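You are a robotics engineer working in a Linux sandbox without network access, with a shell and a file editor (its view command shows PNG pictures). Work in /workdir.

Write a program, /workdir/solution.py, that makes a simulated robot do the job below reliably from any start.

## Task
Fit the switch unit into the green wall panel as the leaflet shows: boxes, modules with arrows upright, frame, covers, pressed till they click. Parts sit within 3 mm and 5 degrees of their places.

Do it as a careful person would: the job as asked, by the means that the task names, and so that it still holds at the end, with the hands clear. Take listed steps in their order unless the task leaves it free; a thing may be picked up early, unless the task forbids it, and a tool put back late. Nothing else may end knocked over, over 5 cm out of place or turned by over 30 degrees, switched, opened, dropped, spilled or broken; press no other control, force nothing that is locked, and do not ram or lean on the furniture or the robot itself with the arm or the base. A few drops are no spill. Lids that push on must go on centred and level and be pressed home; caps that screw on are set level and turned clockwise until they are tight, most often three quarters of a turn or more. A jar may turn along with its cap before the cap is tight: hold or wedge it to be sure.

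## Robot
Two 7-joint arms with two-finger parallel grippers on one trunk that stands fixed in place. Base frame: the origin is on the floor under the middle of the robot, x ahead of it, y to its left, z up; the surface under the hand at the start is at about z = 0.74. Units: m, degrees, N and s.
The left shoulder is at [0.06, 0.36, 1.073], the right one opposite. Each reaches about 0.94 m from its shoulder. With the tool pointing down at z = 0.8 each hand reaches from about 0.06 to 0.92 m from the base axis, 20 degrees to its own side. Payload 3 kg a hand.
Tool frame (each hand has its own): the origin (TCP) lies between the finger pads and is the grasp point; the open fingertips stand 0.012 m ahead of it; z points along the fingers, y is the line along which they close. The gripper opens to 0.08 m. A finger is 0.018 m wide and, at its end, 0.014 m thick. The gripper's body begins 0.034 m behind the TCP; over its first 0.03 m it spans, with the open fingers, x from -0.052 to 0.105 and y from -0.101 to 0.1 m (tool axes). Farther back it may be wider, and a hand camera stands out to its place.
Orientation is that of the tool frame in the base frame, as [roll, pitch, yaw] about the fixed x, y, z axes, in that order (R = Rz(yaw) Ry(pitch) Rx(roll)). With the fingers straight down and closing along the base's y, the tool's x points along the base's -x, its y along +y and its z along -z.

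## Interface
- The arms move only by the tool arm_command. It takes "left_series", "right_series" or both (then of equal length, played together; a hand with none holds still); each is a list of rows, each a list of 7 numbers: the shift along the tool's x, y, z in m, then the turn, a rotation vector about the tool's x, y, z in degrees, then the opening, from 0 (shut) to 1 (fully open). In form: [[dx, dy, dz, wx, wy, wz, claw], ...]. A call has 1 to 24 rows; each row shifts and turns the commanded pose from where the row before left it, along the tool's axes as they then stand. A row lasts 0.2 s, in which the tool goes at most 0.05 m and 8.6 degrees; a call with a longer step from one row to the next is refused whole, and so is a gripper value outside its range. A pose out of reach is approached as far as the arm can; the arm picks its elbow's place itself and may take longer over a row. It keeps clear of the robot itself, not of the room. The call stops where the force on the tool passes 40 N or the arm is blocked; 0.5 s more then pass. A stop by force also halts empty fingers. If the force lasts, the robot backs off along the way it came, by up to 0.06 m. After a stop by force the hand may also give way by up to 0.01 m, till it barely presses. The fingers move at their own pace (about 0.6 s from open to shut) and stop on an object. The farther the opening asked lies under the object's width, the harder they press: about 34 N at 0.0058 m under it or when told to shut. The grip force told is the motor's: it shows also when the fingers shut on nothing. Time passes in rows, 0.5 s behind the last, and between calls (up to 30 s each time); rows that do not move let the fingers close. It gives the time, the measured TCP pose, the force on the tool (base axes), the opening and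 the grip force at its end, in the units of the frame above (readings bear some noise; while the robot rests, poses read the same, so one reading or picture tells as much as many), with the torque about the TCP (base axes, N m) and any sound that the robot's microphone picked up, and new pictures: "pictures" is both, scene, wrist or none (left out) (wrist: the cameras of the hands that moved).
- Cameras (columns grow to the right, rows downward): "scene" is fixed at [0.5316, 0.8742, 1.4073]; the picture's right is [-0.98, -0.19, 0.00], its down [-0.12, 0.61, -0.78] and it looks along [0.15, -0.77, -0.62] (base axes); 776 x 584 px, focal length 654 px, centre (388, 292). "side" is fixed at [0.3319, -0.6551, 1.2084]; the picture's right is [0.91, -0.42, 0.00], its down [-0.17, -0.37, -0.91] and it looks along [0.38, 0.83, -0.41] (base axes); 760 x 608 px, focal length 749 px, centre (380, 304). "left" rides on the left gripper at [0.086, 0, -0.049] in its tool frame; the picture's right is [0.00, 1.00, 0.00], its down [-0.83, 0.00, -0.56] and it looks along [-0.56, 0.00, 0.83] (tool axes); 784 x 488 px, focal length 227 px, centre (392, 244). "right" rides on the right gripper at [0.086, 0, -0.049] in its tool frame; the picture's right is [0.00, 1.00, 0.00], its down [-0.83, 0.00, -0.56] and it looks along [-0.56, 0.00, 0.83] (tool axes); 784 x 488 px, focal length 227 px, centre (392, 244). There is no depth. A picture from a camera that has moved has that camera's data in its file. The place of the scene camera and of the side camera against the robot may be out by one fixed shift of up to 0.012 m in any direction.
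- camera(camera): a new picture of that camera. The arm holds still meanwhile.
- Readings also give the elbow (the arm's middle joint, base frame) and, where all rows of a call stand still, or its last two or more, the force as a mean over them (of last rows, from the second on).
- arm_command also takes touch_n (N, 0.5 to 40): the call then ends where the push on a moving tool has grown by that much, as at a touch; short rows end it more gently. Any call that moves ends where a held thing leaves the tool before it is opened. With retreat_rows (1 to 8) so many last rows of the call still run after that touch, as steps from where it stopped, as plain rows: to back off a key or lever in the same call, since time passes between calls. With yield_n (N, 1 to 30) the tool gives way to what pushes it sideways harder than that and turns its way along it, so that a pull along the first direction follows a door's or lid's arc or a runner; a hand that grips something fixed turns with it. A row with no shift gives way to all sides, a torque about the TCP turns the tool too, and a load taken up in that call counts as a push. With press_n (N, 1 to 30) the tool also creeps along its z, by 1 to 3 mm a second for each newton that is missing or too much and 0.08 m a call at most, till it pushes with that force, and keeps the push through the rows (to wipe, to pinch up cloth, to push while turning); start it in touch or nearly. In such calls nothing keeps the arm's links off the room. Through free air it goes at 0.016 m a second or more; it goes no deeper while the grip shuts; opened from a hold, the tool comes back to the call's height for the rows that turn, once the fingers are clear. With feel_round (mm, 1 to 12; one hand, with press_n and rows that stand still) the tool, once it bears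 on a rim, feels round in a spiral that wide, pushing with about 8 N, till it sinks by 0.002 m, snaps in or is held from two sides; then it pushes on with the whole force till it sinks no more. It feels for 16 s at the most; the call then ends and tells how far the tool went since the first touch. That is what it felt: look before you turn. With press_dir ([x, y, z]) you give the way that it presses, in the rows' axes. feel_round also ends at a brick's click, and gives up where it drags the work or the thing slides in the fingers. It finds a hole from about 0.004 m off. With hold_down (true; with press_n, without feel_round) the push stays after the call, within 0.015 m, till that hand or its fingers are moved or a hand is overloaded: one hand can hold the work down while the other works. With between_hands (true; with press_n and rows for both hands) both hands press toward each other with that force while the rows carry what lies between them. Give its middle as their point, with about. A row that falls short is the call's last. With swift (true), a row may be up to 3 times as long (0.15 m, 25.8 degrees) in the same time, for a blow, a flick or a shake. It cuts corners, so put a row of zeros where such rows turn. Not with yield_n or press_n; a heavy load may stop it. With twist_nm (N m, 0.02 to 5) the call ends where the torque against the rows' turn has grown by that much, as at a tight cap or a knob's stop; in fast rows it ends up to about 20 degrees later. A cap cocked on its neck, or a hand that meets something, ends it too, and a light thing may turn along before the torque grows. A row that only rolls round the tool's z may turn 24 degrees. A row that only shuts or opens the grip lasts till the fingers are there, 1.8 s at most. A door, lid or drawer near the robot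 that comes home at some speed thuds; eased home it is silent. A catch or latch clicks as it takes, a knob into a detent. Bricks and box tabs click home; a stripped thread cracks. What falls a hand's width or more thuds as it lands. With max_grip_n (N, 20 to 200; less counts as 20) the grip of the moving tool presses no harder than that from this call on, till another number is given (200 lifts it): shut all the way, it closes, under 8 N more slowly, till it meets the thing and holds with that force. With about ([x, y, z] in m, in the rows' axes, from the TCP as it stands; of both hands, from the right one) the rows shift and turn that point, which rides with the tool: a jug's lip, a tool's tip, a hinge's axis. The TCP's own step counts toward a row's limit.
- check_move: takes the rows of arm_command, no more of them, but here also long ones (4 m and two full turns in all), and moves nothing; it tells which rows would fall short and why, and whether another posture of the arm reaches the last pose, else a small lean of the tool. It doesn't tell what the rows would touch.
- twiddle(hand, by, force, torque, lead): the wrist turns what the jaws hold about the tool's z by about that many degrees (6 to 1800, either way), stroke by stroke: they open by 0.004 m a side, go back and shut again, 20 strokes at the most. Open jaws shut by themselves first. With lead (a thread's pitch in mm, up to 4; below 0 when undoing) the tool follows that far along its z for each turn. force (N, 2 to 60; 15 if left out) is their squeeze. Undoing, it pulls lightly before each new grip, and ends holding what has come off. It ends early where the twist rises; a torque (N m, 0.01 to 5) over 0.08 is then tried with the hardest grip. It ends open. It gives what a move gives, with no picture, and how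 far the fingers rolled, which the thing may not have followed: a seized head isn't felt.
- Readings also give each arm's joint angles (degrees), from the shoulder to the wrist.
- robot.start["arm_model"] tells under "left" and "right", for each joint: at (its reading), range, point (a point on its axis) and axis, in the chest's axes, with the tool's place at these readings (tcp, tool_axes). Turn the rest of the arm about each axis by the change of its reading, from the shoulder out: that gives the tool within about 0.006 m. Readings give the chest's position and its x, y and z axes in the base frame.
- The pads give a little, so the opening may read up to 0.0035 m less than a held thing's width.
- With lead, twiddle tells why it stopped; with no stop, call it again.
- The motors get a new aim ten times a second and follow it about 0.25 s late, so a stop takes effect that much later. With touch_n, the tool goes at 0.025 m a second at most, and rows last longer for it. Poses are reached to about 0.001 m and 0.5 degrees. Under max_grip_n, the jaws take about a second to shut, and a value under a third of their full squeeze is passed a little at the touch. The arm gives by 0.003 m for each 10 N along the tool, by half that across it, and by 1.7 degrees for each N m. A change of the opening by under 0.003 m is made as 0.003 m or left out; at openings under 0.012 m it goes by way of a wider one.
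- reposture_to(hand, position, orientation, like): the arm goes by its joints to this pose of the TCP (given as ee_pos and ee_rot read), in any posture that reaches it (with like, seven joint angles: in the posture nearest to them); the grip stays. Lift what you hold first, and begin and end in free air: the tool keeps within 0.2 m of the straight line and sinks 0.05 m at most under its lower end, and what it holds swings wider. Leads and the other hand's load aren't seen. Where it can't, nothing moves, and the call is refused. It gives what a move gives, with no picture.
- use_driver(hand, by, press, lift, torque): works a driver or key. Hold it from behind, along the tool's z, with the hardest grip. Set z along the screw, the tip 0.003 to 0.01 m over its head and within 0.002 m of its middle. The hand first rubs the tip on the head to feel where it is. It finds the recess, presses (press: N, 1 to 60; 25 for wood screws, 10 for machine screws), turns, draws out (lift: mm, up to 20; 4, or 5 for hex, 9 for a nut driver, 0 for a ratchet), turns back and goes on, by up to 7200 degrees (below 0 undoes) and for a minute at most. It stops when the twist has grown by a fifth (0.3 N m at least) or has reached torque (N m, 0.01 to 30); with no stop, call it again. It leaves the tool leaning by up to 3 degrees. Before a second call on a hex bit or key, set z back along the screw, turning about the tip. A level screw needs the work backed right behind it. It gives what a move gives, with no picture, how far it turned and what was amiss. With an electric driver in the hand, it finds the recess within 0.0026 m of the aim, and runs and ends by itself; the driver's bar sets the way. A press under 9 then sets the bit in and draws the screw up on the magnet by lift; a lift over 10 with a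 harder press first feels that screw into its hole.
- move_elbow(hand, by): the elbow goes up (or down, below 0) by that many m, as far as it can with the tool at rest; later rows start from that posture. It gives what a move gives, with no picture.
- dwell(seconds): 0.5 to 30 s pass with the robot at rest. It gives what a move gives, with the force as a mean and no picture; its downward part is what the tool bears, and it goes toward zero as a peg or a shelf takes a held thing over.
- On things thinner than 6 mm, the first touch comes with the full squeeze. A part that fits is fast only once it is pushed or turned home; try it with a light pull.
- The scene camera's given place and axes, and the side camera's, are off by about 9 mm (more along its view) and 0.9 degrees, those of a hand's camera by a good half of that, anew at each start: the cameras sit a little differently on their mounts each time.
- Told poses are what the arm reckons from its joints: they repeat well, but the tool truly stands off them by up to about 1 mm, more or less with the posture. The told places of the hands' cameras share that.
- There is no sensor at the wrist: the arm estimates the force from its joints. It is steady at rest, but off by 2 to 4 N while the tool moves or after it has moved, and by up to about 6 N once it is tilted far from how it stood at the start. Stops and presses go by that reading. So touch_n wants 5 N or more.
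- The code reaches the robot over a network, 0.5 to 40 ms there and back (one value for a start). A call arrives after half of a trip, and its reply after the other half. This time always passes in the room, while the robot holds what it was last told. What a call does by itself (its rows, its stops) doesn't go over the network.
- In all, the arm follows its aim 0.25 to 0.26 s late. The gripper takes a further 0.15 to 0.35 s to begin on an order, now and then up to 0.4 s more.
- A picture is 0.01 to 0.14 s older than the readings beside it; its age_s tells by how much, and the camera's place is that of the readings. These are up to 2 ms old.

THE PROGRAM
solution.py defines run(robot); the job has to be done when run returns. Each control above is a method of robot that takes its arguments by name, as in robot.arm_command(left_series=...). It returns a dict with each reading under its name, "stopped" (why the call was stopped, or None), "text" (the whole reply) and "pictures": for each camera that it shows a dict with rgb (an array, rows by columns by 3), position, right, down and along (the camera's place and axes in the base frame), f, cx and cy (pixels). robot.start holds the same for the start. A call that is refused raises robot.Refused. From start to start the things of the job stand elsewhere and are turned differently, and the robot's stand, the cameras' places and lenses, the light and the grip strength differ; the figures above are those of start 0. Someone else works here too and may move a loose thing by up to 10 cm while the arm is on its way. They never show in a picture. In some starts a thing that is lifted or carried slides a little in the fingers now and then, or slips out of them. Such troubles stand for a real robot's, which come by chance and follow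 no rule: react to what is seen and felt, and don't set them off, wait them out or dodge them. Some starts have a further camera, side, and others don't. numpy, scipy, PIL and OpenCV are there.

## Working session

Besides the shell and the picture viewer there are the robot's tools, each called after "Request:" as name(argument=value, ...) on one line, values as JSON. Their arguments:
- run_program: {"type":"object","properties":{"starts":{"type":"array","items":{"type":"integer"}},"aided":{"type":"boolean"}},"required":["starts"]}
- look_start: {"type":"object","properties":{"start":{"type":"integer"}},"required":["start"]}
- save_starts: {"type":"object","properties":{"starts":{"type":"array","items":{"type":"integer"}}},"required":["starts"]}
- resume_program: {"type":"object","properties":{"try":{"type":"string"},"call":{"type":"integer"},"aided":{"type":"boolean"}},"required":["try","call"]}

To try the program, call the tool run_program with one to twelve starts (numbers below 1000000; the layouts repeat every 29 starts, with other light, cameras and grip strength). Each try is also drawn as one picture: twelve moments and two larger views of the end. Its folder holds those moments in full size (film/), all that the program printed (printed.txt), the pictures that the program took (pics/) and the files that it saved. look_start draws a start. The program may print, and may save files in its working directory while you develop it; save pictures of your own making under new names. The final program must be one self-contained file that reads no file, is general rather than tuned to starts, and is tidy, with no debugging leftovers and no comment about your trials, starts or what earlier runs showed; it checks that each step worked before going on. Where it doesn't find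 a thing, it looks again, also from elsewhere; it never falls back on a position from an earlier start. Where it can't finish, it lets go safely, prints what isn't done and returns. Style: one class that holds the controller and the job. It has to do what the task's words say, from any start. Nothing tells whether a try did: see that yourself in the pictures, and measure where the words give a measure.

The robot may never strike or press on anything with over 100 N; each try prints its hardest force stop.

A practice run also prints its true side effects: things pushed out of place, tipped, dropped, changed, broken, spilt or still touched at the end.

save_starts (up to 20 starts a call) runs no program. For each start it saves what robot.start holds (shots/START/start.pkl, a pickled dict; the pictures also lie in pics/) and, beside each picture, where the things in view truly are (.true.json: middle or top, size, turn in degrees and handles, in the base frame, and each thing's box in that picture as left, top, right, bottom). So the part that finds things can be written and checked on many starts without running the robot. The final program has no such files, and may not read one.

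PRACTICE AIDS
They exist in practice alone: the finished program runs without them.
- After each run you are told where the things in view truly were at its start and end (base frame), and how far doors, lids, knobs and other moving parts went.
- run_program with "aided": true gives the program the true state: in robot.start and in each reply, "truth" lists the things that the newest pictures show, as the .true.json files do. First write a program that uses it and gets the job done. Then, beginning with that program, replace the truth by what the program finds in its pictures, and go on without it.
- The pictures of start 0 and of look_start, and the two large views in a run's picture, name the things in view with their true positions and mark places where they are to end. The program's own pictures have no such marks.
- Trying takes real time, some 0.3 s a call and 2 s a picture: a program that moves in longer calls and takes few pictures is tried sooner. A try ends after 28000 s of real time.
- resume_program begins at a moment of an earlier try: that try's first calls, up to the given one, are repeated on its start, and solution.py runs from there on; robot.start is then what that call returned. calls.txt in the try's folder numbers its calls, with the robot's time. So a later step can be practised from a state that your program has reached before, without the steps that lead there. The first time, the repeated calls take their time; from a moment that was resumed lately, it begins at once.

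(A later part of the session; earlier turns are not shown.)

Request:
run_program(starts=[4061,4062,4063,4064,4065,4066,4067,4068,4069,4070,4071,4072])

```text
start 4061: the program ran to its end; ended at 487 s after 296 calls; force stops 0; side effects: none; picture: runs/057_start4061/film.png
truly, at the start (base frame, m): grey triple frame middle [0.7, 0.0, 0.764], turned -90.0 degrees; orange cavity box middle [0.508, 0.22, 0.775], turned -63.0 degrees; orange cavity box middle [0.525, 0.32, 0.775], turned -90.0 degrees; orange cavity box middle [0.63, 0.217, 0.775], turned -90.0 degrees; black switch module middle [0.503, -0.303, 0.772], turned 16.0 degrees; rocker cover middle [0.717, 0.323, 0.761], turned 15.0 degrees; blue dimmer module middle [0.699, -0.21, 0.772], turned -92.0 degrees; knob cover middle [0.696, -0.332, 0.764], turned -33.0 degrees; red socket module middle [0.426, -0.199, 0.76], turned -100.0 degrees; socket cover middle [0.739, 0.182, 0.761], turned -57.0 degrees; green wall panel middle [0.55, 0.0, 0.784], turned -90.0 degrees; switch kit board middle [0.61, 0.0, 0.75], turned -90.0 degrees; switch unit leaflet middle [0.923, -0.101, 0.873], turned -78.0 degrees
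truly, at the end (base frame, m): grey triple frame middle [0.55, 0.0, 0.824], turned -90.0 degrees; orange cavity box middle [0.55, 0.071, 0.794], turned -96.0 degrees; orange cavity box middle [0.55, 0.0, 0.794], turned -117.0 degrees; orange cavity box middle [0.55, -0.071, 0.794], turned -121.0 degrees; black switch module middle [0.55, 0.071, 0.811], turned -90.0 degrees; rocker cover middle [0.55, 0.071, 0.83], turned -90.0 degrees; blue dimmer module middle [0.55, 0.0, 0.811], turned -90.0 degrees; knob cover middle [0.55, 0.0, 0.834], turned -1.0 degrees; red socket module middle [0.55, -0.071, 0.811], turned -90.0 degrees; socket cover middle [0.55, -0.071, 0.831], turned -90.0 degrees

start 4062: the program ran to its end; ended at 530 s after 291 calls; force stops 0; side effects: none; picture: runs/057_start4062/film.png
truly, at the start (base frame, m): grey triple frame middle [0.75, 0.0, 0.764], turned -90.0 degrees; orange cavity box middle [0.575, 0.217, 0.775], turned -90.0 degrees; orange cavity box middle [0.575, 0.32, 0.775], turned -90.0 degrees; orange cavity box middle [0.68, 0.217, 0.775], turned -90.0 degrees; black switch module middle [0.478, -0.218, 0.76], turned -30.0 degrees; rocker cover middle [0.772, 0.322, 0.761], turned -116.0 degrees; blue dimmer module middle [0.769, -0.233, 0.772], turned 165.0 degrees; knob cover middle [0.718, -0.322, 0.764], turned 180.0 degrees; red socket module middle [0.575, -0.217, 0.772], turned -90.0 degrees; socket cover middle [0.765, 0.17, 0.761], turned -90.0 degrees; green wall panel middle [0.6, 0.0, 0.784], turned -90.0 degrees; switch kit board middle [0.66, 0.0, 0.75], turned -90.0 degrees; switch unit leaflet middle [0.995, -0.011, 0.873], turned -91.0 degrees
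truly, at the end (base frame, m): grey triple frame middle [0.599, -0.002, 0.824], turned -90.0 degrees; orange cavity box middle [0.599, 0.07, 0.794], turned -115.0 degrees; orange cavity box middle [0.599, -0.001, 0.794], turned -119.0 degrees; orange cavity box middle [0.6, -0.072, 0.794], turned -120.0 degrees; black switch module middle [0.599, 0.07, 0.811], turned -90.0 degrees; rocker cover middle [0.599, 0.07, 0.83], turned -89.0 degrees; blue dimmer module middle [0.599, -0.001, 0.811], turned -90.0 degrees; knob cover middle [0.599, -0.001, 0.834], turned -180.0 degrees; red socket module middle [0.6, -0.072, 0.811], turned -90.0 degrees; socket cover middle [0.6, -0.072, 0.831], turned -90.0 degrees

start 4063: the program ran to its end; ended at 641 s after 380 calls; force stops 0; side effects: none; picture: runs/057_start4063/film.png
truly, at the start (base frame, m): grey triple frame middle [0.8, 0.0, 0.764], turned -90.0 degrees; orange cavity box middle [0.625, 0.217, 0.775], turned -90.0 degrees; orange cavity box middle [0.625, 0.32, 0.775], turned -90.0 degrees; orange cavity box middle [0.73, 0.217, 0.775], turned -90.0 degrees; black switch module middle [0.579, -0.35, 0.772], turned 107.0 degrees; rocker cover middle [0.718, 0.33, 0.761], turned 88.0 degrees; blue dimmer module middle [0.803, -0.212, 0.772], turned 88.0 degrees; knob cover middle [0.788, -0.317, 0.764], turned -164.0 degrees; red socket module middle [0.532, -0.145, 0.76], turned 81.0 degrees; socket cover middle [0.868, 0.193, 0.757], turned 175.0 degrees; green wall panel middle [0.65, 0.0, 0.784], turned -90.0 degrees; switch kit board middle [0.71, 0.0, 0.75], turned -90.0 degrees
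truly, at the end (base frame, m): grey triple frame middle [0.653, 0.001, 0.824], turned -90.0 degrees; orange cavity box middle [0.653, 0.072, 0.794], turned -96.0 degrees; orange cavity box middle [0.653, 0.001, 0.794], turned -115.0 degrees; orange cavity box middle [0.653, -0.07, 0.794], turned -117.0 degrees; black switch module middle [0.653, 0.072, 0.811], turned -90.0 degrees; rocker cover middle [0.653, 0.072, 0.83], turned -91.0 degrees; blue dimmer module middle [0.653, 0.001, 0.81], turned -90.0 degrees; knob cover middle [0.653, 0.001, 0.833], turned -90.0 degrees; red socket module middle [0.653, -0.07, 0.811], turned -91.0 degrees; socket cover middle [0.653, -0.07, 0.831], turned 89.0 degrees
Trying again: the right hand was stopped: stopped in row 5 (right hand): the held thing left the tool; the commanded pose is now the measured one.
Not confirmed: the socket module is in its seat, but it did not click or lie flat.

start 4064: the program ran to its end; ended at 472 s after 276 calls; force stops 0; side effects: none; picture: runs/057_start4064/film.png
truly, at the start (base frame, m): grey triple frame middle [0.75, 0.0, 0.764], turned -90.0 degrees; orange cavity box middle [0.575, 0.217, 0.775], turned -90.0 degrees; orange cavity box middle [0.617, 0.314, 0.775], turned 6.0 degrees; orange cavity box middle [0.68, 0.217, 0.775], turned -90.0 degrees; black switch module middle [0.57, -0.338, 0.772], turned 22.0 degrees; rocker cover middle [0.812, 0.262, 0.758], turned -115.0 degrees; blue dimmer module middle [0.732, -0.177, 0.772], turned -10.0 degrees; knob cover middle [0.76, -0.333, 0.764], turned 43.0 degrees; red socket module middle [0.481, -0.214, 0.76], turned -99.0 degrees; socket cover middle [0.765, 0.17, 0.761], turned -90.0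 degrees; green wall panel middle [0.6, 0.0, 0.784], turned -90.0 degrees; switch kit board middle [0.66, 0.0, 0.75], turned -90.0 degrees
truly, at the end (base frame, m): grey triple frame middle [0.6, -0.001, 0.824], turned -90.0 degrees; orange cavity box middle [0.6, -0.072, 0.794], turned -120.0 degrees; orange cavity box middle [0.6, -0.001, 0.794], turned -24.0 degrees; orange cavity box middle [0.599, 0.07, 0.794], turned -94.0 degrees; black switch module middle [0.599, 0.07, 0.811], turned -90.0 degrees; rocker cover middle [0.599, 0.07, 0.83], turned -90.0 degrees; blue dimmer module middle [0.6, -0.001, 0.811], turned -89.0 degrees; knob cover middle [0.6, -0.001, 0.834], turned 90.0 degrees; red socket module middle [0.6, -0.072, 0.811], turned -89.0 degrees; socket cover middle [0.6, -0.072, 0.831], turned -89.0 degrees

start 4065: the program ran to its end; ended at 525 s after 302 calls; force stops 0; side effects: none; picture: runs/057_start4065/film.png
truly, at the start (base frame, m): grey triple frame middle [0.7, -0.05, 0.764], turned -90.0 degrees; orange cavity box middle [0.525, 0.167, 0.775], turned -90.0 degrees; orange cavity box middle [0.615, 0.271, 0.775], turned -180.0 degrees; orange cavity box middle [0.63, 0.167, 0.775], turned -90.0 degrees; black switch module middle [0.529, -0.393, 0.772], turned -60.0 degrees; rocker cover middle [0.705, 0.269, 0.761], turned -110.0 degrees; blue dimmer module middle [0.702, -0.231, 0.772], turned -149.0 degrees; knob cover middle [0.684, -0.403, 0.764], turned -50.0 degrees; red socket module middle [0.427, -0.145, 0.76], turned 140.0 degrees; socket cover middle [0.767, 0.168, 0.757], turned 1.0 degrees; green wall panel middle [0.55, -0.05, 0.784], turned -90.0 degrees; switch kit board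 middle [0.61, -0.05, 0.75], turned -90.0 degrees
truly, at the end (base frame, m): grey triple frame middle [0.551, -0.05, 0.824], turned -90.0 degrees; orange cavity box middle [0.551, -0.122, 0.794], turned -114.0 degrees; orange cavity box middle [0.551, -0.051, 0.794], turned 151.0 degrees; orange cavity box middle [0.551, 0.02, 0.794], turned -95.0 degrees; black switch module middle [0.551, 0.02, 0.811], turned -90.0 degrees; rocker cover middle [0.551, 0.02, 0.83], turned -91.0 degrees; blue dimmer module middle [0.551, -0.051, 0.811], turned -90.0 degrees; knob cover middle [0.551, -0.051, 0.834], turned 0.0 degrees; red socket module middle [0.551, -0.122, 0.811], turned -90.0 degrees; socket cover middle [0.551, -0.122, 0.831], turned -90.0 degrees
Trying again: the right hand was stopped: stopped in row 4 (right hand): the held thing left the tool; the commanded pose is now the measured one.

start 4066: the program ran to its end; ended at 470 s after 271 calls; force stops 0; side effects: none; picture: runs/057_start4066/film.png
truly, at the start (base frame, m): grey triple frame middle [0.8, 0.15, 0.764], turned -90.0 degrees; orange cavity box middle [0.834, 0.417, 0.775], turned 93.0 degrees; orange cavity box middle [0.621, 0.4, 0.775], turned 29.0 degrees; orange cavity box middle [0.73, 0.367, 0.775], turned -90.0 degrees; black switch module middle [0.527, -0.121, 0.76], turned 50.0 degrees; rocker cover middle [0.73, 0.465, 0.761], turned -90.0 degrees; blue dimmer module middle [0.767, -0.01, 0.772], turned 180.0 degrees; knob cover middle [0.637, -0.183, 0.764], turned -147.0 degrees; red socket module middle [0.532, 0.216, 0.76], turned 72.0 degrees; socket cover middle [0.863, 0.312, 0.758], turned 170.0 degrees; green wall panel middle [0.65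, 0.15, 0.784], turned -90.0 degrees; switch kit board middle [0.71, 0.15, 0.75], turned -90.0 degrees
truly, at the end (base frame, m): grey triple frame middle [0.653, 0.151, 0.824], turned -90.0 degrees; orange cavity box middle [0.652, 0.08, 0.794], turned 64.0 degrees; orange cavity box middle [0.652, 0.222, 0.794], turned -4.0 degrees; orange cavity box middle [0.652, 0.151, 0.794], turned -120.0 degrees; black switch module middle [0.652, 0.222, 0.811], turned -90.0 degrees; rocker cover middle [0.652, 0.222, 0.83], turned -90.0 degrees; blue dimmer module middle [0.652, 0.151, 0.811], turned -90.0 degrees; knob cover middle [0.652, 0.151, 0.834], turned -90.0 degrees; red socket module middle [0.652, 0.08, 0.811], turned -90.0 degrees; socket cover middle [0.652, 0.08, 0.831], turned 90.0 degrees

start 4067: the program ran to its end; ended at 607 s after 404 calls; force stops 0; side effects: none; picture: runs/057_start4067/film.png
truly, at the start (base frame, m): grey triple frame middle [0.8, 0.05, 0.764], turned -90.0 degrees; orange cavity box middle [0.625, 0.267, 0.775], turned -90.0 degrees; orange cavity box middle [0.625, 0.37, 0.775], turned -90.0 degrees; orange cavity box middle [0.73, 0.267, 0.775], turned -90.0 degrees; black switch module middle [0.541, -0.289, 0.76], turned -5.0 degrees; rocker cover middle [0.793, 0.368, 0.761], turned -180.0 degrees; blue dimmer module middle [0.769, -0.179, 0.772], turned 128.0 degrees; knob cover middle [0.749, -0.297, 0.764], turned 44.0 degrees; red socket module middle [0.527, -0.083, 0.76], turned 118.0 degrees; socket cover middle [0.844, 0.222, 0.761], turned 119.0 degrees; green wall panel middle [0.65, 0.05, 0.784], turned -90.0 degrees; switch kit board middle [0.71, 0.05, 0.75], turned -90.0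 degrees
truly, at the end (base frame, m): grey triple frame middle [0.652, 0.051, 0.824], turned -90.0 degrees; orange cavity box middle [0.652, -0.02, 0.794], turned -118.0 degrees; orange cavity box middle [0.652, 0.051, 0.794], turned -121.0 degrees; orange cavity box middle [0.652, 0.122, 0.794], turned -116.0 degrees; black switch module middle [0.652, 0.122, 0.811], turned -90.0 degrees; rocker cover middle [0.652, 0.122, 0.83], turned -90.0 degrees; blue dimmer module middle [0.652, 0.051, 0.811], turned -90.0 degrees; knob cover middle [0.652, 0.051, 0.834], turned 89.0 degrees; red socket module middle [0.652, -0.019, 0.81], turned -90.0 degrees; socket cover middle [0.652, -0.019, 0.831], turned 90.0 degrees
Trying again: the right hand was stopped: stopped in row 1 (right hand): the held thing left the tool; the commanded pose is now the measured one.
Not confirmed: the socket cover is in its seat, but it did not click or lie flat.

start 4068: the program ran to its end; ended at 539 s after 301 calls; force stops 0; side effects: none; picture: runs/057_start4068/film.png
truly, at the start (base frame, m): grey triple frame middle [0.75, 0.0, 0.764], turned -90.0 degrees; orange cavity box middle [0.672, 0.313, 0.775], turned 30.0 degrees; orange cavity box middle [0.552, 0.327, 0.775], turned -22.0 degrees; orange cavity box middle [0.68, 0.217, 0.775], turned -90.0 degrees; black switch module middle [0.496, -0.356, 0.766], turned 11.0 degrees; rocker cover middle [0.78, 0.313, 0.761], turned -136.0 degrees; blue dimmer module middle [0.735, -0.188, 0.772], turned 111.0 degrees; knob cover middle [0.698, -0.341, 0.764], turned -143.0 degrees; red socket module middle [0.524, -0.214, 0.772], turned 57.0 degrees; socket cover middle [0.765, 0.17, 0.761],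 turned -90.0 degrees; green wall panel middle [0.6, 0.0, 0.784], turned -90.0 degrees; switch kit board middle [0.66, 0.0, 0.75], turned -90.0 degrees
truly, at the end (base frame, m): grey triple frame middle [0.601, 0.0, 0.824], turned -90.0 degrees; orange cavity box middle [0.601, -0.071, 0.794], turned -2.0 degrees; orange cavity box middle [0.601, 0.0, 0.794], turned -53.0 degrees; orange cavity box middle [0.601, 0.071, 0.794], turned -115.0 degrees; black switch module middle [0.601, 0.071, 0.811], turned -90.0 degrees; rocker cover middle [0.601, 0.071, 0.83], turned -90.0 degrees; blue dimmer module middle [0.601, 0.0, 0.811], turned -90.0 degrees; knob cover middle [0.601, 0.0, 0.834], turned -89.0 degrees; red socket module middle [0.601, -0.071, 0.811], turned -90.0 degrees; socket cover middle [0.601, -0.071, 0.831], turned -89.0 degrees
Trying again: the right hand was stopped: stopped in row 2 (right hand): the held thing left the tool; the commanded pose is now the measured one.

start 4069: the program ran to its end; ended at 466 s after 265 calls; force stops 0; side effects: none; picture: runs/057_start4069/film.png
truly, at the start (base frame, m): grey triple frame middle [0.8, 0.05, 0.764], turned -90.0 degrees; orange cavity box middle [0.625, 0.267, 0.775], turned -90.0 degrees; orange cavity box middle [0.625, 0.37, 0.775], turned -90.0 degrees; orange cavity box middle [0.73, 0.267, 0.775], turned -90.0 degrees; black switch module middle [0.625, -0.27, 0.772], turned -90.0 degrees; rocker cover middle [0.765, 0.381, 0.761], turned 175.0 degrees; blue dimmer module middle [0.758, -0.176, 0.772], turned 1.0 degrees; knob cover middle [0.817, -0.289, 0.764], turned 142.0 degrees; red socket module middle [0.535, -0.204, 0.76], turned -88.0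 degrees; socket cover middle [0.836, 0.254, 0.761], turned 178.0 degrees; green wall panel middle [0.65, 0.05, 0.784], turned -90.0 degrees; switch kit board middle [0.71, 0.05, 0.75], turned -90.0 degrees
truly, at the end (base frame, m): grey triple frame middle [0.65, 0.05, 0.824], turned -90.0 degrees; orange cavity box middle [0.65, -0.021, 0.794], turned -123.0 degrees; orange cavity box middle [0.651, 0.05, 0.794], turned -125.0 degrees; orange cavity box middle [0.651, 0.121, 0.794], turned -94.0 degrees; black switch module middle [0.651, 0.121, 0.811], turned -90.0 degrees; rocker cover middle [0.651, 0.121, 0.83], turned -89.0 degrees; blue dimmer module middle [0.651, 0.05, 0.811], turned -90.0 degrees; knob cover middle [0.65, 0.05, 0.834], turned -180.0 degrees; red socket module middle [0.65, -0.021, 0.811], turned -90.0 degrees; socket cover middle [0.65, -0.021, 0.831], turned 90.0 degrees

start 4070: the program ran to its end; ended at 479 s after 290 calls; force stops 0; side effects: none; picture: runs/057_start4070/film.png
truly, at the start (base frame, m): grey triple frame middle [0.75, 0.15, 0.764], turned -90.0 degrees; orange cavity box middle [0.575, 0.367, 0.775], turned -90.0 degrees; orange cavity box middle [0.649, 0.47, 0.775], turned -127.0 degrees; orange cavity box middle [0.68, 0.367, 0.775], turned -90.0 degrees; black switch module middle [0.487, -0.079, 0.76], turned 29.0 degrees; rocker cover middle [0.742, 0.453, 0.761], turned 180.0 degrees; blue dimmer module middle [0.79, -0.036, 0.772], turned 161.0 degrees; knob cover middle [0.636, -0.165, 0.764], turned -179.0 degrees; red socket module middle [0.476, -0.18, 0.76], turned -83.0 degrees; socket cover middle [0.765, 0.32, 0.761], turned -90.0 degrees; green wall panel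 middle [0.6, 0.15, 0.784], turned -90.0 degrees; switch kit board middle [0.66, 0.15, 0.75], turned -90.0 degrees
truly, at the end (base frame, m): grey triple frame middle [0.601, 0.151, 0.824], turned -90.0 degrees; orange cavity box middle [0.6, 0.08, 0.794], turned -122.0 degrees; orange cavity box middle [0.6, 0.222, 0.794], turned -152.0 degrees; orange cavity box middle [0.6, 0.151, 0.794], turned -118.0 degrees; black switch module middle [0.6, 0.222, 0.811], turned -91.0 degrees; rocker cover middle [0.6, 0.222, 0.83], turned -90.0 degrees; blue dimmer module middle [0.6, 0.151, 0.811], turned -90.0 degrees; knob cover middle [0.6, 0.151, 0.834], turned -179.0 degrees; red socket module middle [0.6, 0.08, 0.811], turned -90.0 degrees; socket cover middle [0.6, 0.08, 0.831], turned -91.0 degrees
Trying again: the right hand was stopped: stopped in row 5 (right hand): the held thing left the tool; the commanded pose is now the measured one.

start 4071: the program ran to its end; ended at 515 s after 309 calls; force stops 0; side effects: none; picture: runs/057_start4071/film.png
truly, at the start (base frame, m): grey triple frame middle [0.8, 0.1, 0.764], turned -90.0 degrees; orange cavity box middle [0.625, 0.317, 0.775], turned -90.0 degrees; orange cavity box middle [0.69, 0.42, 0.775], turned -91.0 degrees; orange cavity box middle [0.73, 0.317, 0.775], turned -90.0 degrees; black switch module middle [0.616, -0.238, 0.772], turned 99.0 degrees; rocker cover middle [0.874, 0.377, 0.756], turned -29.0 degrees; blue dimmer module middle [0.76, -0.083, 0.772], turned 1.0 degrees; knob cover middle [0.808, -0.25, 0.764], turned 149.0 degrees; red socket module middle [0.546, -0.114, 0.766], turned -81.0 degrees; socket cover middle [0.815, 0.27, 0.761],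 turned -90.0 degrees; green wall panel middle [0.65, 0.1, 0.784], turned -90.0 degrees; switch kit board middle [0.71, 0.1, 0.75], turned -90.0 degrees
truly, at the end (base frame, m): grey triple frame middle [0.651, 0.098, 0.824], turned -91.0 degrees; orange cavity box middle [0.65, 0.027, 0.794], turned -115.0 degrees; orange cavity box middle [0.651, 0.098, 0.794], turned -124.0 degrees; orange cavity box middle [0.651, 0.169, 0.794], turned -117.0 degrees; black switch module middle [0.651, 0.169, 0.811], turned -91.0 degrees; rocker cover middle [0.651, 0.169, 0.83], turned -91.0 degrees; blue dimmer module middle [0.651, 0.098, 0.811], turned -90.0 degrees; knob cover middle [0.651, 0.098, 0.834], turned 180.0 degrees; red socket module middle [0.65, 0.027, 0.811], turned -90.0 degrees; socket cover middle [0.65, 0.027, 0.831], turned -91.0 degrees

start 4072: the program ran to its end; ended at 471 s after 264 calls; force stops 0; side effects: none; picture: runs/057_start4072/film.png
truly, at the start (base frame, m): grey triple frame middle [0.75, 0.15, 0.764], turned -90.0 degrees; orange cavity box middle [0.575, 0.367, 0.775], turned -90.0 degrees; orange cavity box middle [0.679, 0.475, 0.775], turned 36.0 degrees; orange cavity box middle [0.68, 0.367, 0.775], turned -90.0 degrees; black switch module middle [0.552, -0.191, 0.772], turned -52.0 degrees; rocker cover middle [0.791, 0.466, 0.761], turned -10.0 degrees; blue dimmer module middle [0.64, -0.081, 0.772], turned -161.0 degrees; knob cover middle [0.752, -0.209, 0.764], turned -179.0 degrees; red socket module middle [0.506, -0.08, 0.768], turned -33.0 degrees; socket cover middle [0.765, 0.32, 0.761], turned -90.0 degrees; green wall panel middle [0.6, 0.15, 0.784], turned -90.0 degrees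; switch kit board middle [0.66, 0.15, 0.75], turned -90.0 degrees
truly, at the end (base frame, m): grey triple frame middle [0.601, 0.149, 0.824], turned -90.0 degrees; orange cavity box middle [0.601, 0.22, 0.794], turned -95.0 degrees; orange cavity box middle [0.601, 0.149, 0.794], turned 12.0 degrees; orange cavity box middle [0.601, 0.078, 0.794], turned -125.0 degrees; black switch module middle [0.601, 0.22, 0.811], turned -90.0 degrees; rocker cover middle [0.601, 0.22, 0.83], turned -90.0 degrees; blue dimmer module middle [0.601, 0.149, 0.811], turned -90.0 degrees; knob cover middle [0.601, 0.149, 0.834], turned -179.0 degrees; red socket module middle [0.601, 0.078, 0.811], turned -90.0 degrees; socket cover middle [0.601, 0.078, 0.831], turned -90.0 degrees
```

```bash
cd /workdir && ls runs/057_start4063 runs/057_start4063/film; ls runs/057_start4063/pics | head -200 | tr '\n' ' '; echo; cat dev/solution_wrapper.py; cat dev/last.sh; cat dev/sheet.py; cat dev/exp7.py
```

```text
runs/057_start4063:
calls.txt
film
film.png
pics
printed.txt
solution.py

runs/057_start4063/film:
00_0s.png
01_31s.png
02_75s.png
03_132s.png
04_164s.png
05_204s.png
06_243s.png
07_302s.png
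08_376s.png
09_464s.png
10_543s.png
11_641s.png
000_left.json 000_left.png 000_right.json 000_right.png 000_scene.json 000_scene.png 000_side.json 000_side.png 001_right.json 001_right.png 003_right.json 003_right.png 005_right.json 005_right.png 006_right.json 006_right.png 007_right.json 007_right.png 009_right.json 009_right.png 010_right.json 010_right.png 014_right.json 014_right.png 015_left.json 015_left.png 020_left.json 020_left.png 021_left.json 021_left.png 023_left.json 023_left.png 024_left.json 024_left.png 026_left.json 026_left.png 027_left.json 027_left.png 031_left.json 031_left.png 034_left.json 034_left.png 040_left.json 040_left.png 041_left.json 041_left.png 046_left.json 046_left.png 055_left.json 055_left.png 057_left.json 057_left.png 063_left.json 063_left.png 064_left.json 064_left.png 072_left.json 072_left.png 081_left.json 081_left.png 083_left.json 083_left.png 089_left.json 089_left.png 090_left.json 090_left.png 098_left.json 098_left.png 108_left.json 108_left.png 112_right.json 112_right.png 119_right.json 119_right.png 120_right.json 120_right.png 126_right.json 126_right.png 139_right.json 139_right.png 142_right.json 142_right.png 149_right.json 149_right.png 150_right.json 150_right.png 156_right.json 156_right.png 168_right.json 168_right.png 171_right.json 171_right.png 177_right.json 177_right.png 183_right.json 183_right.png 184_right.json 184_right.png 199_right.json 199_right.png 212_right.json 212_right.png 223_right.json 223_right.png 227_right.json 227_right.png 232_right.json 232_right.png 233_right.json 233_right.png 241_right.json 241_right.png 246_left.json 246_left.png 255_left.json 255_left.png 258_left.json 258_left.png 264_left.json 264_left.png 265_left.json 265_left.png 271_left.json 271_left.png 276_left.json 276_left.png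 282_left.json 282_left.png 290_left.json 290_left.png 299_left.json 299_left.png 301_left.json 301_left.png 304_left.json 304_left.png 307_left.json 307_left.png 314_left.json 314_left.png 315_left.json 315_left.png 320_left.json 320_left.png 324_left.json 324_left.png 330_left.json 330_left.png 338_left.json 338_left.png 346_left.json 346_left.png 349_right.json 349_right.png 355_right.json 355_right.png 356_right.json 356_right.png 361_right.json 361_right.png 368_right.json 368_right.png 377_right.json 377_right.png 391_right.json 391_right.png 405_right.json 405_right.png 419_right.json 419_right.png 
import sys; sys.path.insert(0,'/workdir/dev')
from tracer import run
grep -v "resumed\|seat .* None\|changed by as much\|feel miss\|fetched\|held m\|seat frame None" $(ls -d /workdir/runs/* | tail -1)/trace.txt | sed "s/np.float64//g; s/array//g; s/'socket cover[^]]*knob cover[^']*'//; s/  */ /g" | cut -c1-${1:-230}
import sys,glob,os
from PIL import Image, ImageDraw
run=glob.glob(f'/workdir/runs/{sys.argv[1]}')[0]; a,b=int(sys.argv[2]),int(sys.argv[3]); w=int(sys.argv[4]) if len(sys.argv)>4 else 260
fs=[f for f in sorted(glob.glob(run+'/pics/*.png')) if a<=int(os.path.basename(f)[:3])<=b and ('left' in f or 'right' in f)]
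n=1600//w; h=int(w*0.75)
W=Image.new('RGB',(n*w,h*((len(fs)+n-1)//n)))
for i,f in enumerate(fs):
    im=Image.open(f).convert('RGB'); X,Y=im.size
    im=im.crop((X/2-Y*2/3,0,X/2+Y*2/3,Y)).resize((w,h),Image.LANCZOS); ImageDraw.Draw(im).text((2,2),os.path.basename(f)[:5],fill='yellow',stroke_width=1,stroke_fill='black')
    W.paste(im,((i%n)*w,(i//n)*h))
W.save('/workdir/view/'+(sys.argv[5] if len(sys.argv)>5 else 'a')+'.png'); print(len(fs))
"""dev only: drops the frame at several places"""
from exp6 import *
class Again(Exception): pass
def run(robot,drops,src='045_start4038',call=166):
    spy,F=setup(robot,src,call); out=open('trace.txt','w',buffering=1)
    name,y=F.todo[0]; F.held.model=RAISED_FRAME if name=='frame' else F.held.model; insert=F.insert
    chosen=[]
    def stop(plan,y): chosen.append(plan.seat); raise Again()
    with contextlib.redirect_stdout(out):
        try:
            for i,(dx,dy,yaw,h) in enumerate(drops):
                print('=== DROP',dx,dy,yaw,h)
                seat=min(F.seats(name,y),key=lambda s:abs(wrap(heading(s@F.held.grasp)-heading(F.tool(F.hand)))))
                if chosen: seat=F.seats(name,y)[chosen[-1]]
                F.travel(F.hand,shift(dx,dy,h)@seat@turn(z=yaw)@F.held.grasp); F.grip(F.hand,F.held.model.gapes[0]); F.grip(F.hand,min(80,F.held.model.gapes[0]+3)); F.rise(F.hand,10)
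                F.insert=stop if i<len(drops)-1 else insert; F.tried.clear()
                try: after_trouble(F); print('SEATED'); break
                except Again: print('IN HAND AGAIN')
        except Exception: traceback.print_exc(file=out)
    spy.save()
```

```bash
cd /workdir && ls runs/057_start4067/pics | grep png | tr '\n' ' '; echo; awk '{printf "%s:%s ", $1, $2}' runs/057_start4067/calls.txt | cut -c1500-; echo; awk '{printf "%s:%s ", $1, $2}' runs/057_start4063/calls.txt | cut -c1000-
```

```text
000_left.png 000_right.png 000_scene.png 000_side.png 001_right.png 003_right.png 005_right.png 006_right.png 007_right.png 009_right.png 010_right.png 014_right.png 015_left.png 020_left.png 021_left.png 023_left.png 024_left.png 026_left.png 027_left.png 031_left.png 032_left.png 038_left.png 040_left.png 048_left.png 057_left.png 059_left.png 065_left.png 066_left.png 073_left.png 082_left.png 084_left.png 090_left.png 091_left.png 098_left.png 108_left.png 111_right.png 117_right.png 118_right.png 125_right.png 138_right.png 140_right.png 145_right.png 147_right.png 153_right.png 167_right.png 169_right.png 174_right.png 179_right.png 180_right.png 183_right.png 189_right.png 190_right.png 197_right.png 205_right.png 211_left.png 216_left.png 217_left.png 225_left.png 227_left.png 232_left.png 233_left.png 237_left.png 242_left.png 259_left.png 268_left.png 277_left.png 280_left.png 285_left.png 286_left.png 292_left.png 297_left.png 304_left.png 307_right.png 313_right.png 314_right.png 320_right.png 323_right.png 327_right.png 334_right.png 343_right.png 351_right.png 363_right.png 373_right.png 387_right.png 401_right.png 413_right.png 428_right.png 442_right.png 
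4:328.0 165:328.7 166:329.5 167:330.2 168:332.0 169:332.9 170:333.8 171:334.8 172:335.5 173:336.2 174:337.0 175:337.7 176:339.3 177:340.8 178:346.5 179:347.4 180:348.8 181:354.1 182:355.1 183:356.3 184:357.9 185:359.2 186:360.2 187:362.3 188:363.8 189:364.8 190:365.6 191:366.3 192:367.0 193:367.8 194:369.3 195:370.9 196:372.6 197:374.9 198:376.3 199:378.0 200:379.8 201:380.8 202:383.8 203:385.6 204:386.8 205:387.8 206:388.7 207:389.7 208:390.4 209:391.4 210:392.7 211:394.1 212:396.0 213:397.1 214:398.5 215:399.3 216:400.0 217:400.8 218:401.5 219:402.2 220:403.0 221:403.7 222:404.5 223:405.2 224:405.9 225:406.7 226:407.4 227:409.2 228:410.6 229:412.1 230:412.8 231:413.6 232:414.3 233:415.1 234:415.8 235:416.5 236:418.1 237:419.6 238:421.0 239:421.8 240:422.5 241:423.2 242:424.0 243:424.7 244:425.4 245:427.0 246:428.9 247:432.2 248:433.6 249:434.9 250:436.8 251:437.7 252:441.6 253:443.1 254:444.1 255:444.9 256:445.6 257:446.5 258:447.4 259:448.4 260:449.4 261:450.3 262:451.7 263:453.0 264:454.9 265:456.0 266:457.4 267:458.1 268:458.8 269:459.6 270:461.1 271:464.6 272:466.0 273:469.6 274:470.9 275:472.6 276:474.5 277:475.4 278:479.1 279:480.8 280:481.8 281:482.6 282:483.3 283:484.0 284:485.0 285:485.9 286:486.9 287:488.0 288:489.1 289:490.1 290:490.8 291:491.8 292:492.7 293:493.7 294:494.4 295:495.2 296:495.9 297:496.9 298:498.0 299:499.5 300:501.4 301:502.6 302:503.7 303:504.5 304:505.2 305:505.9 306:506.7 307:508.2 308:510.6 309:512.1 310:512.8 311:513.5 312:514.3 313:515.0 314:515.8 315:517.3 316:518.6 317:520.0 318:520.8 319:521.5 320:522.3 321:523.0 322:523.7 323:524.5 324:525.2 325:526.0 326:526.7 327:528.4 328:531.6 329:532.8 330:533.6 331:534.3 332:535.1 333:535.8 334:536.5 335:537.3 336:538.8 337:540.3 338:541.5 339:542.3 340:543.0 341:543.8 342:544.5 343:545.2 344:546.0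 345:546.7 346:547.5 347:548.2 348:548.9 349:549.7 350:551.4 351:553.7 352:555.0 353:555.7 354:556.4 355:557.2 356:557.9 357:558.7 358:559.4 359:560.1 360:560.9 361:561.6 362:562.4 363:564.1 364:566.3 365:567.7 366:568.4 367:569.1 368:569.9 369:570.6 370:571.4 371:572.1 372:572.8 373:573.6 374:574.3 375:576.0 376:579.2 377:580.4 378:581.1 379:581.9 380:582.6 381:583.3 382:584.1 383:584.8 384:585.5 385:586.3 386:587.0 387:587.8 388:588.5 389:590.2 390:592.4 391:593.5 392:594.3 393:595.0 394:595.7 395:596.5 396:597.2 397:598.0 398:598.7 399:599.4 400:600.2 401:600.9 402:601.6 403:603.4 404:607.4 

4:259.1 115:260.3 116:261.8 117:263.4 118:268.8 119:271.3 120:272.4 121:273.8 122:275.6 123:276.6 124:282.1 125:283.0 126:284.7 127:285.6 128:286.4 129:287.1 130:288.8 131:289.8 132:290.7 133:291.4 134:292.2 135:292.9 136:293.8 137:294.6 138:295.3 139:296.1 140:296.8 141:297.5 142:298.9 143:300.4 144:301.8 145:305.3 146:306.5 147:308.2 148:310.0 149:311.0 150:316.4 151:318.0 152:319.4 153:320.7 154:322.2 155:327.6 156:328.5 157:338.6 158:340.7 159:342.6 160:343.8 161:344.5 162:345.2 163:346.0 164:346.7 165:347.5 166:348.2 167:348.9 168:349.7 169:350.4 170:351.2 171:352.9 172:354.5 173:355.7 174:356.4 175:357.2 176:357.9 177:358.6 178:359.4 179:360.1 180:360.9 181:361.6 182:362.3 183:364.1 184:365.7 185:366.9 186:367.6 187:368.3 188:369.1 189:369.8 190:370.6 191:371.3 192:372.0 193:372.8 194:374.5 195:376.2 196:381.6 197:382.5 198:383.7 199:385.3 200:386.4 201:387.3 202:389.5 203:390.8 204:391.8 205:392.5 206:393.3 207:394.0 208:395.1 209:396.3 210:397.8 211:404.6 212:405.3 213:406.5 214:411.9 215:413.0 216:414.1 217:415.7 218:417.5 219:418.4 220:422.6 221:425.2 222:426.4 223:427.7 224:429.1 225:434.5 226:435.8 227:437.2 228:438.7 229:440.6 230:441.5 231:444.3 232:446.1 233:447.1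 234:447.8 235:448.6 236:449.3 237:450.3 238:451.2 239:452.2 240:452.9 241:453.6 242:454.8 243:455.9 244:456.9 245:457.6 246:458.3 247:459.1 248:460.0 249:461.0 250:461.9 251:462.7 252:463.4 253:464.1 254:465.4 255:466.7 256:468.2 257:470.1 258:471.2 259:472.8 260:473.5 261:474.2 262:475.0 263:475.7 264:476.5 265:478.0 266:479.9 267:483.6 268:489.2 269:490.1 270:506.0 271:511.3 272:512.7 273:513.8 274:515.1 275:517.1 276:518.1 277:523.4 278:524.6 279:526.1 280:527.2 281:527.9 282:528.6 283:529.6 284:530.5 285:531.5 286:532.2 287:533.3 288:534.5 289:535.4 290:536.2 291:536.9 292:537.7 293:538.4 294:539.3 295:540.4 296:541.1 297:541.8 298:542.6 299:543.5 300:544.9 301:546.4 302:548.5 303:549.6 304:550.8 305:551.6 306:552.3 307:553.0 308:553.8 309:555.3 310:561.1 311:562.4 312:566.1 313:567.4 314:569.2 315:571.0 316:572.0 317:575.6 318:577.1 319:578.1 320:578.9 321:579.6 322:580.5 323:581.5 324:582.5 325:583.2 326:583.9 327:584.7 328:585.6 329:586.8 330:588.3 331:590.1 332:591.3 333:592.4 334:593.2 335:593.9 336:594.7 337:595.4 338:596.1 339:597.7 340:600.4 341:601.8 342:602.5 343:603.3 344:604.0 345:604.8 346:605.5 347:606.2 348:607.0 349:607.7 350:608.5 351:609.2 352:610.9 353:614.1 354:615.4 355:616.1 356:616.9 357:617.6 358:618.3 359:619.1 360:619.8 361:620.6 362:621.3 363:622.0 364:622.8 365:623.5 366:625.2 367:627.4 368:628.6 369:629.3 370:630.0 371:630.8 372:631.5 373:632.3 374:633.0 375:633.8 376:634.5 377:635.2 378:636.0 379:637.7 380:641.3 
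```

```bash
cd /workdir && cat dev/tracer.py | head -120; cat dev/exp6.py; python3 dev/sheet.py 057_start4063 105 245 260 a; python3 dev/sheet.py 057_start4067 160 445 200 b
```

```text
"""dev only: prints what the fitter does"""
import numpy as np, functools, time
from sol import *
from wrap import Spy
np.set_printoptions(precision=2,suppress=True,linewidth=200)
def short(a): return ' '.join('%.2f'%x for x in a)
def instrument(F,spy,verbose=True):
    def hook(name,after):
        f=getattr(F,name)
        def g(*a,**k):
            old=spy.tag; spy.tag=name if name in('calibrate','survey','fetch','insert','release','press','lay_down') else old
            try: r=f(*a,**k)
            finally: spy.tag=old
            after(r,*a); return r
        setattr(F,name,g)
    P=lambda *a: print('[%d %.0fs]'%(spy.n,F.reply['time']),*a)
    hook('calibrate',lambda r,h:P('cal',h,short(untwist(inv(CAMERA)@F.mount[h])),'| panel',short(untwist(F.panel.pose)),len(r)))
    hook('find_leaflet',lambda r,v:P('leaflet',F.leaflet and (short(untwist(F.leaflet.pose)),round(F.leaflet.score,2))))
    hook('survey',lambda r,*a:P('survey',a,[f'{p.name} {p.score:.2f} {p.pose[0,3]:.0f},{p.pose[1,3]:.0f},{p.pose[2,3]:.0f} y{heading(p.pose):.0f} t{angle(p.pose[:3,2],UP):.0f}' for p in F.loose]))
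    hook('choose',lambda r,n,y,d:P('PLAN',n,y,r.hand,r.key,'lean %.0f cost %.0f'%(angle(-r.grasp[:3,2],UP),r.cost),'gape',r.gape,'spot' if r.spot is not None else ''))
    hook('confirm',lambda r,p:P(' confirm',r,p.name,'%.2f'%p.score,short(p.pose[:3,3]),'yaw %.1f tilt %.1f'%(heading(p.pose),angle(p.pose[:3,2],UP))))
    hook('fetch',lambda r,*a:P(' fetched op',F.opening(F.hand)))
    def held(r,v):
        F._m=F.match(v,SHAPES[F.held.name],F.held.pose)
    hook('track_held',held)
    def tp(r,v,o=()):
        if F.held:
            d=untwist(inv(F.panel.pose)@F.held.pose); P('   held m%.2f'%F._m,'in tool',short(untwist(inv(F.held.grasp))[:3]),'| on panel',short(d),'| panel m%.2f'%F.match(v,F.unit(),F.panel.pose,o),short(untwist(F.panel.pose)))
    hook('track_panel',tp)
    hook('feel',lambda r,h,g:P('   feel miss %.1f'%r,short(F.tool(h)[:3,3]-g[:3,3]),'F',F.force(h)))
    hook('push',lambda r,h,l:P('   push',F.clicks,'F',F.force(h),'z %.1f'%F.tool(h)[2,3]))
    hook('in_seat',lambda r,v,n,y:P('  seat',n,r and (short(r.offset),round(F.match(v,SHAPES[n],r.pose,F.fixed_solids()),2))))
    for n in ('insert','release','press','lay_down'): hook(n,lambda r,*a:None)
def run(robot):
    import io,contextlib,sys
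    spy=Spy(robot); F=Fitter(spy); spy.fitter=F; instrument(F,spy)
    import os
    n=int(os.getcwd().split('start')[-1])
    if 5000<=n<5100: F.todo=[STEPS[i] for i in ((1,2,0,4,5,3,6,8,9,7),(2,0,1,5,3,4,6,9,7,8))[n%2]]
    out=open('trace.txt','w',buffering=1)
    try:
        with contextlib.redirect_stdout(out): F.work()
    finally:
        spy.save()
        for l in open('trace.txt'):
            if not l.startswith(('[','  ')): print(l,end='')
"""dev only: goes on after the frame has slipped"""
import contextlib, traceback, os
from sol import *
from exp1 import resume
from wrap import Spy
from tracer import instrument
def setup(robot,src,call):
    spy=Spy(robot); F=resume(spy,src,call); spy.fitter=F; instrument(F,spy)
    if F.held: F.held.taken=F.held.grasp
    f=F.in_seat
    def in_seat(*a):
        r=f(*a); print('    truth',[(t['name'][:8],t['centre'],t['yaw'],t['tilt']) for t in spy.truth or [] if F.todo[0][0] in t['name']],[(p.name,round(p.score,2),untwist(inv(F.panel.pose)@p.pose).round(1)) for p in F.loose if F.todo[0][0].split()[-1] in p.name and norm((p.pose-F.panel.pose)[:3,3])<200]); return r
    F.in_seat=in_seat
    g=F.shove
    def shove(p): print('SHOVE',round(p.score,2),untwist(inv(F.panel.pose)@p.pose).round(1)); return g(p)
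    F.shove=shove
    F.todo=list(STEPS[len(F.fitted):])
    return spy,F
def after_trouble(F):
    bring=F.bring
    def first(*a): F.bring=bring; raise Trouble('resumed')
    F.bring=first; F.fit_next()
def run(robot):
    spy,F=setup(robot,'045_start4038',166); out=open('trace.txt','w',buffering=1)
    with contextlib.redirect_stdout(out):
        try:
            F.keep_view(F.hand,robot.start['pictures'][F.hand]) if robot.start.get('pictures') else F.look(F.hand)
            after_trouble(F)
        except Exception: traceback.print_exc(file=out)
    spy.save()
22
44
```

View /workdir/view/a.png

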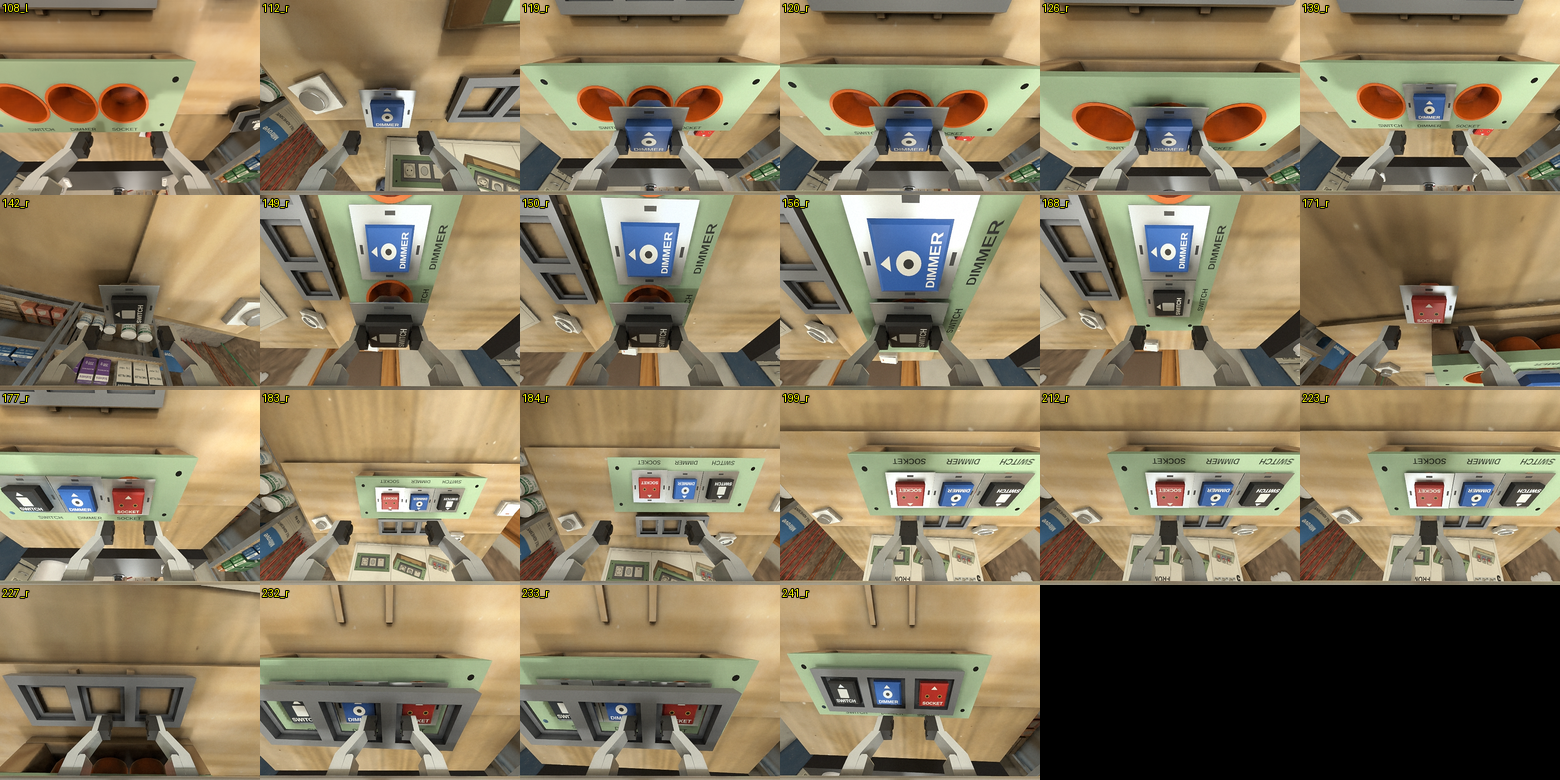

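View /workdir/view/b.png

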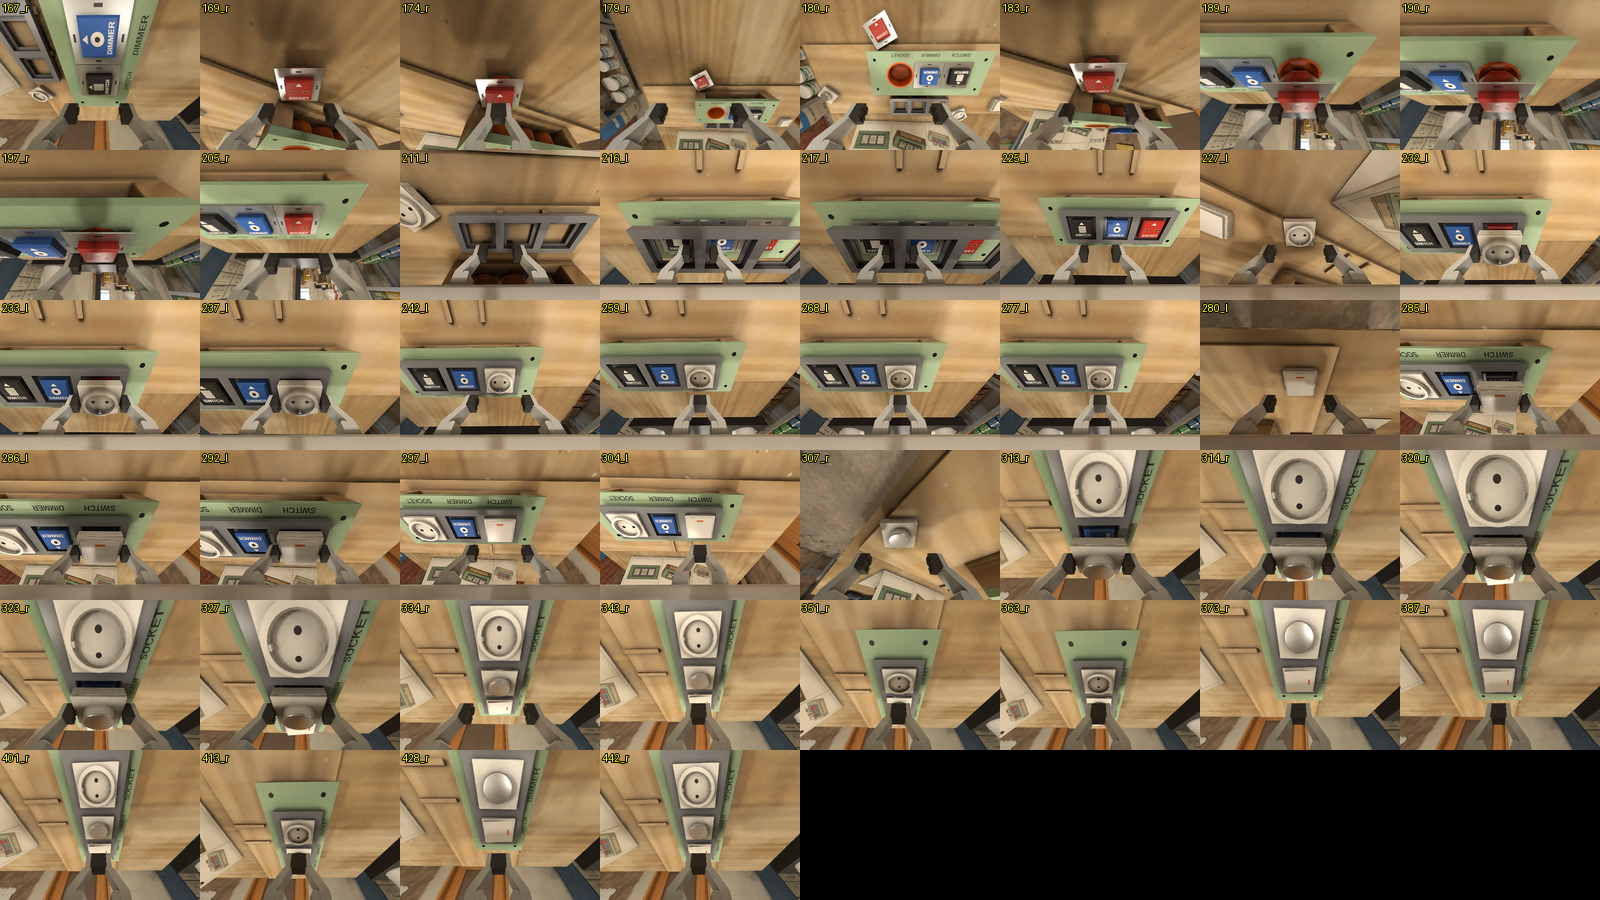

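```bash
cd /workdir && cat dev/wrap.py; cat dev/exp1.py | head -60; cp dev/solution_wrapper.py solution.py
```

```text
"""dev only: logs every call of a program"""
import pickle, numpy as np, traceback, time
class Spy:
    def __init__(s,robot):
        s.robot=robot; s.start=robot.start; s.Refused=robot.Refused; s.log=[]; s.n=0; s.tag=''; s.fitter=None; s.last=robot.start; s.truth=robot.start.get('truth')
    def __getattr__(s,name):
        f=getattr(s.robot,name)
        def call(*a,**k):
            r=f(*a,**k); s.n+=1; s.last=r
            if r.get('pictures') and r.get('truth'): s.truth=r['truth']
            for h,p in (r.get('pictures') or {}).items():
                F=s.fitter
                s.log.append(dict(tag=s.tag,call=s.n,hand=h,pic=p,truth=r.get('truth'),read={k:v for k,v in r.items() if k not in('pictures','truth')},
                    state=pickle.dumps(dict(mount=F.mount,panel=F.panel,leaflet=F.leaflet,held=strip(F.held),fitted=[strip(p) for p in F.fitted],loose=[strip(p) for p in F.loose]))))
            if r.get('stopped') or 'heard' in r['text']: print('      call',s.n,'t',r.get('time'),'|',(r.get('stopped') or '')[:110],[l for l in r['text'].split('\n') if 'heard' in l])
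            return r
        return call
    def save(s): pickle.dump(s.log,open('log.pkl','wb'))
def strip(p):
    return None if p is None else type(p)(**{k:v for k,v in vars(p).items() if k not in('views','model')})
import pickle, numpy as np
from sol import *
np.set_printoptions(precision=1,suppress=True,linewidth=200)
def resume(robot,run,call):
    L=pickle.load(open(f'/workdir/runs/{run}/log.pkl','rb')); e=[e for e in L if e['call']==call][0]
    st=dict(robot.start); 
    F=Fitter(robot)
    for k,v in pickle.loads(e['state']).items(): setattr(F,k,v)
    if F.held: F.held.model=SHAPES[F.held.name]
    F.hand=e['hand']; F.parked[OTHER[F.hand]]=True; F.table=F.panel.pose[2,3]-STAND
    F.claw[F.hand]=0 if F.held else F.opening(F.hand)
    return F
def run(robot,src='015_start6',call=267,y=0.0,number=1):
    F=resume(robot,src,call); hand=F.hand; part=F.held; model=SHAPES[part.name]; F.look(hand)
    out=open('exp.txt','w',buffering=1); rng=np.random.default_rng(1)
    def base(): 
        s=F.seats(part.name,y)[number]; m=F.panel.pose@shift(0,y,model.seat)
        s[:3,3]=(s[:3,3]+m[:3,3])/2; return s
    for trial in range(30):
        method=('plain','dither','round')[trial%3]; r=(0,0,0,.7,.7,.7,1.3,1.3,1.3,2)[trial//3]
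        if trial%3==0: a=rng.uniform(0,6.28)
        off=shift(r*np.cos(a),r*np.sin(a))
        F.track_held(F.view); F.track_panel(F.view,F.solids_of(part))
        F.move(hand,F.toward(hand,base()@shift(z=10)@part.grasp),step=4,look=True)
        F.track_held(F.view); F.track_panel(F.view,F.solids_of(part))
        F.settle(hand,off@base()@shift(z=9)@part.grasp); t0=F.reply['time']
        goal=off@base()@shift(z=F.drop(model,part.grasp)+.7)@part.grasp; note=''
        if method=='dither':
            g=F.toward(hand,goal); h=F.aim[hand][2,3]-g[2,3]
            poses=[shift(0.9*np.cos(t*.9),0.9*np.sin(t*.9),h-1.5-(h-1.5)*t/20)@g for t in range(21)]+[g]
            F.send(hand,poses,touch_n=7); miss=F.tool(hand)[2,3]-goal[2,3]
        else:
            miss=F.feel(hand,goal)
            if method=='round' and miss>2.5:
                note='first %.1f '%miss; d=(F.tool(hand)[:3,:3].T@-UP).tolist()
                F.send(hand,[F.aim[hand]]*2,press_n=8,feel_round=3,press_dir=d); F.aim[hand]=F.tool(hand)
                miss=F.tool(hand)[2,3]-goal[2,3]; note+=repr(F.reply['text'][:200])+str(F.reply['stopped'])
        print(method,r,'miss %.1f'%miss,(F.tool(hand)-goal)[:2,3],'F',F.force(hand),'t %.1f'%(F.reply['time']-t0),'grasp',inv(part.grasp)[:3,3],'panel',F.panel.pose[:2,3],'frame',(inv(F.panel.pose)@F.frame().pose)[:2,3],F.clicks,note,file=out)
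        F.rise(hand,12,look=True)
```

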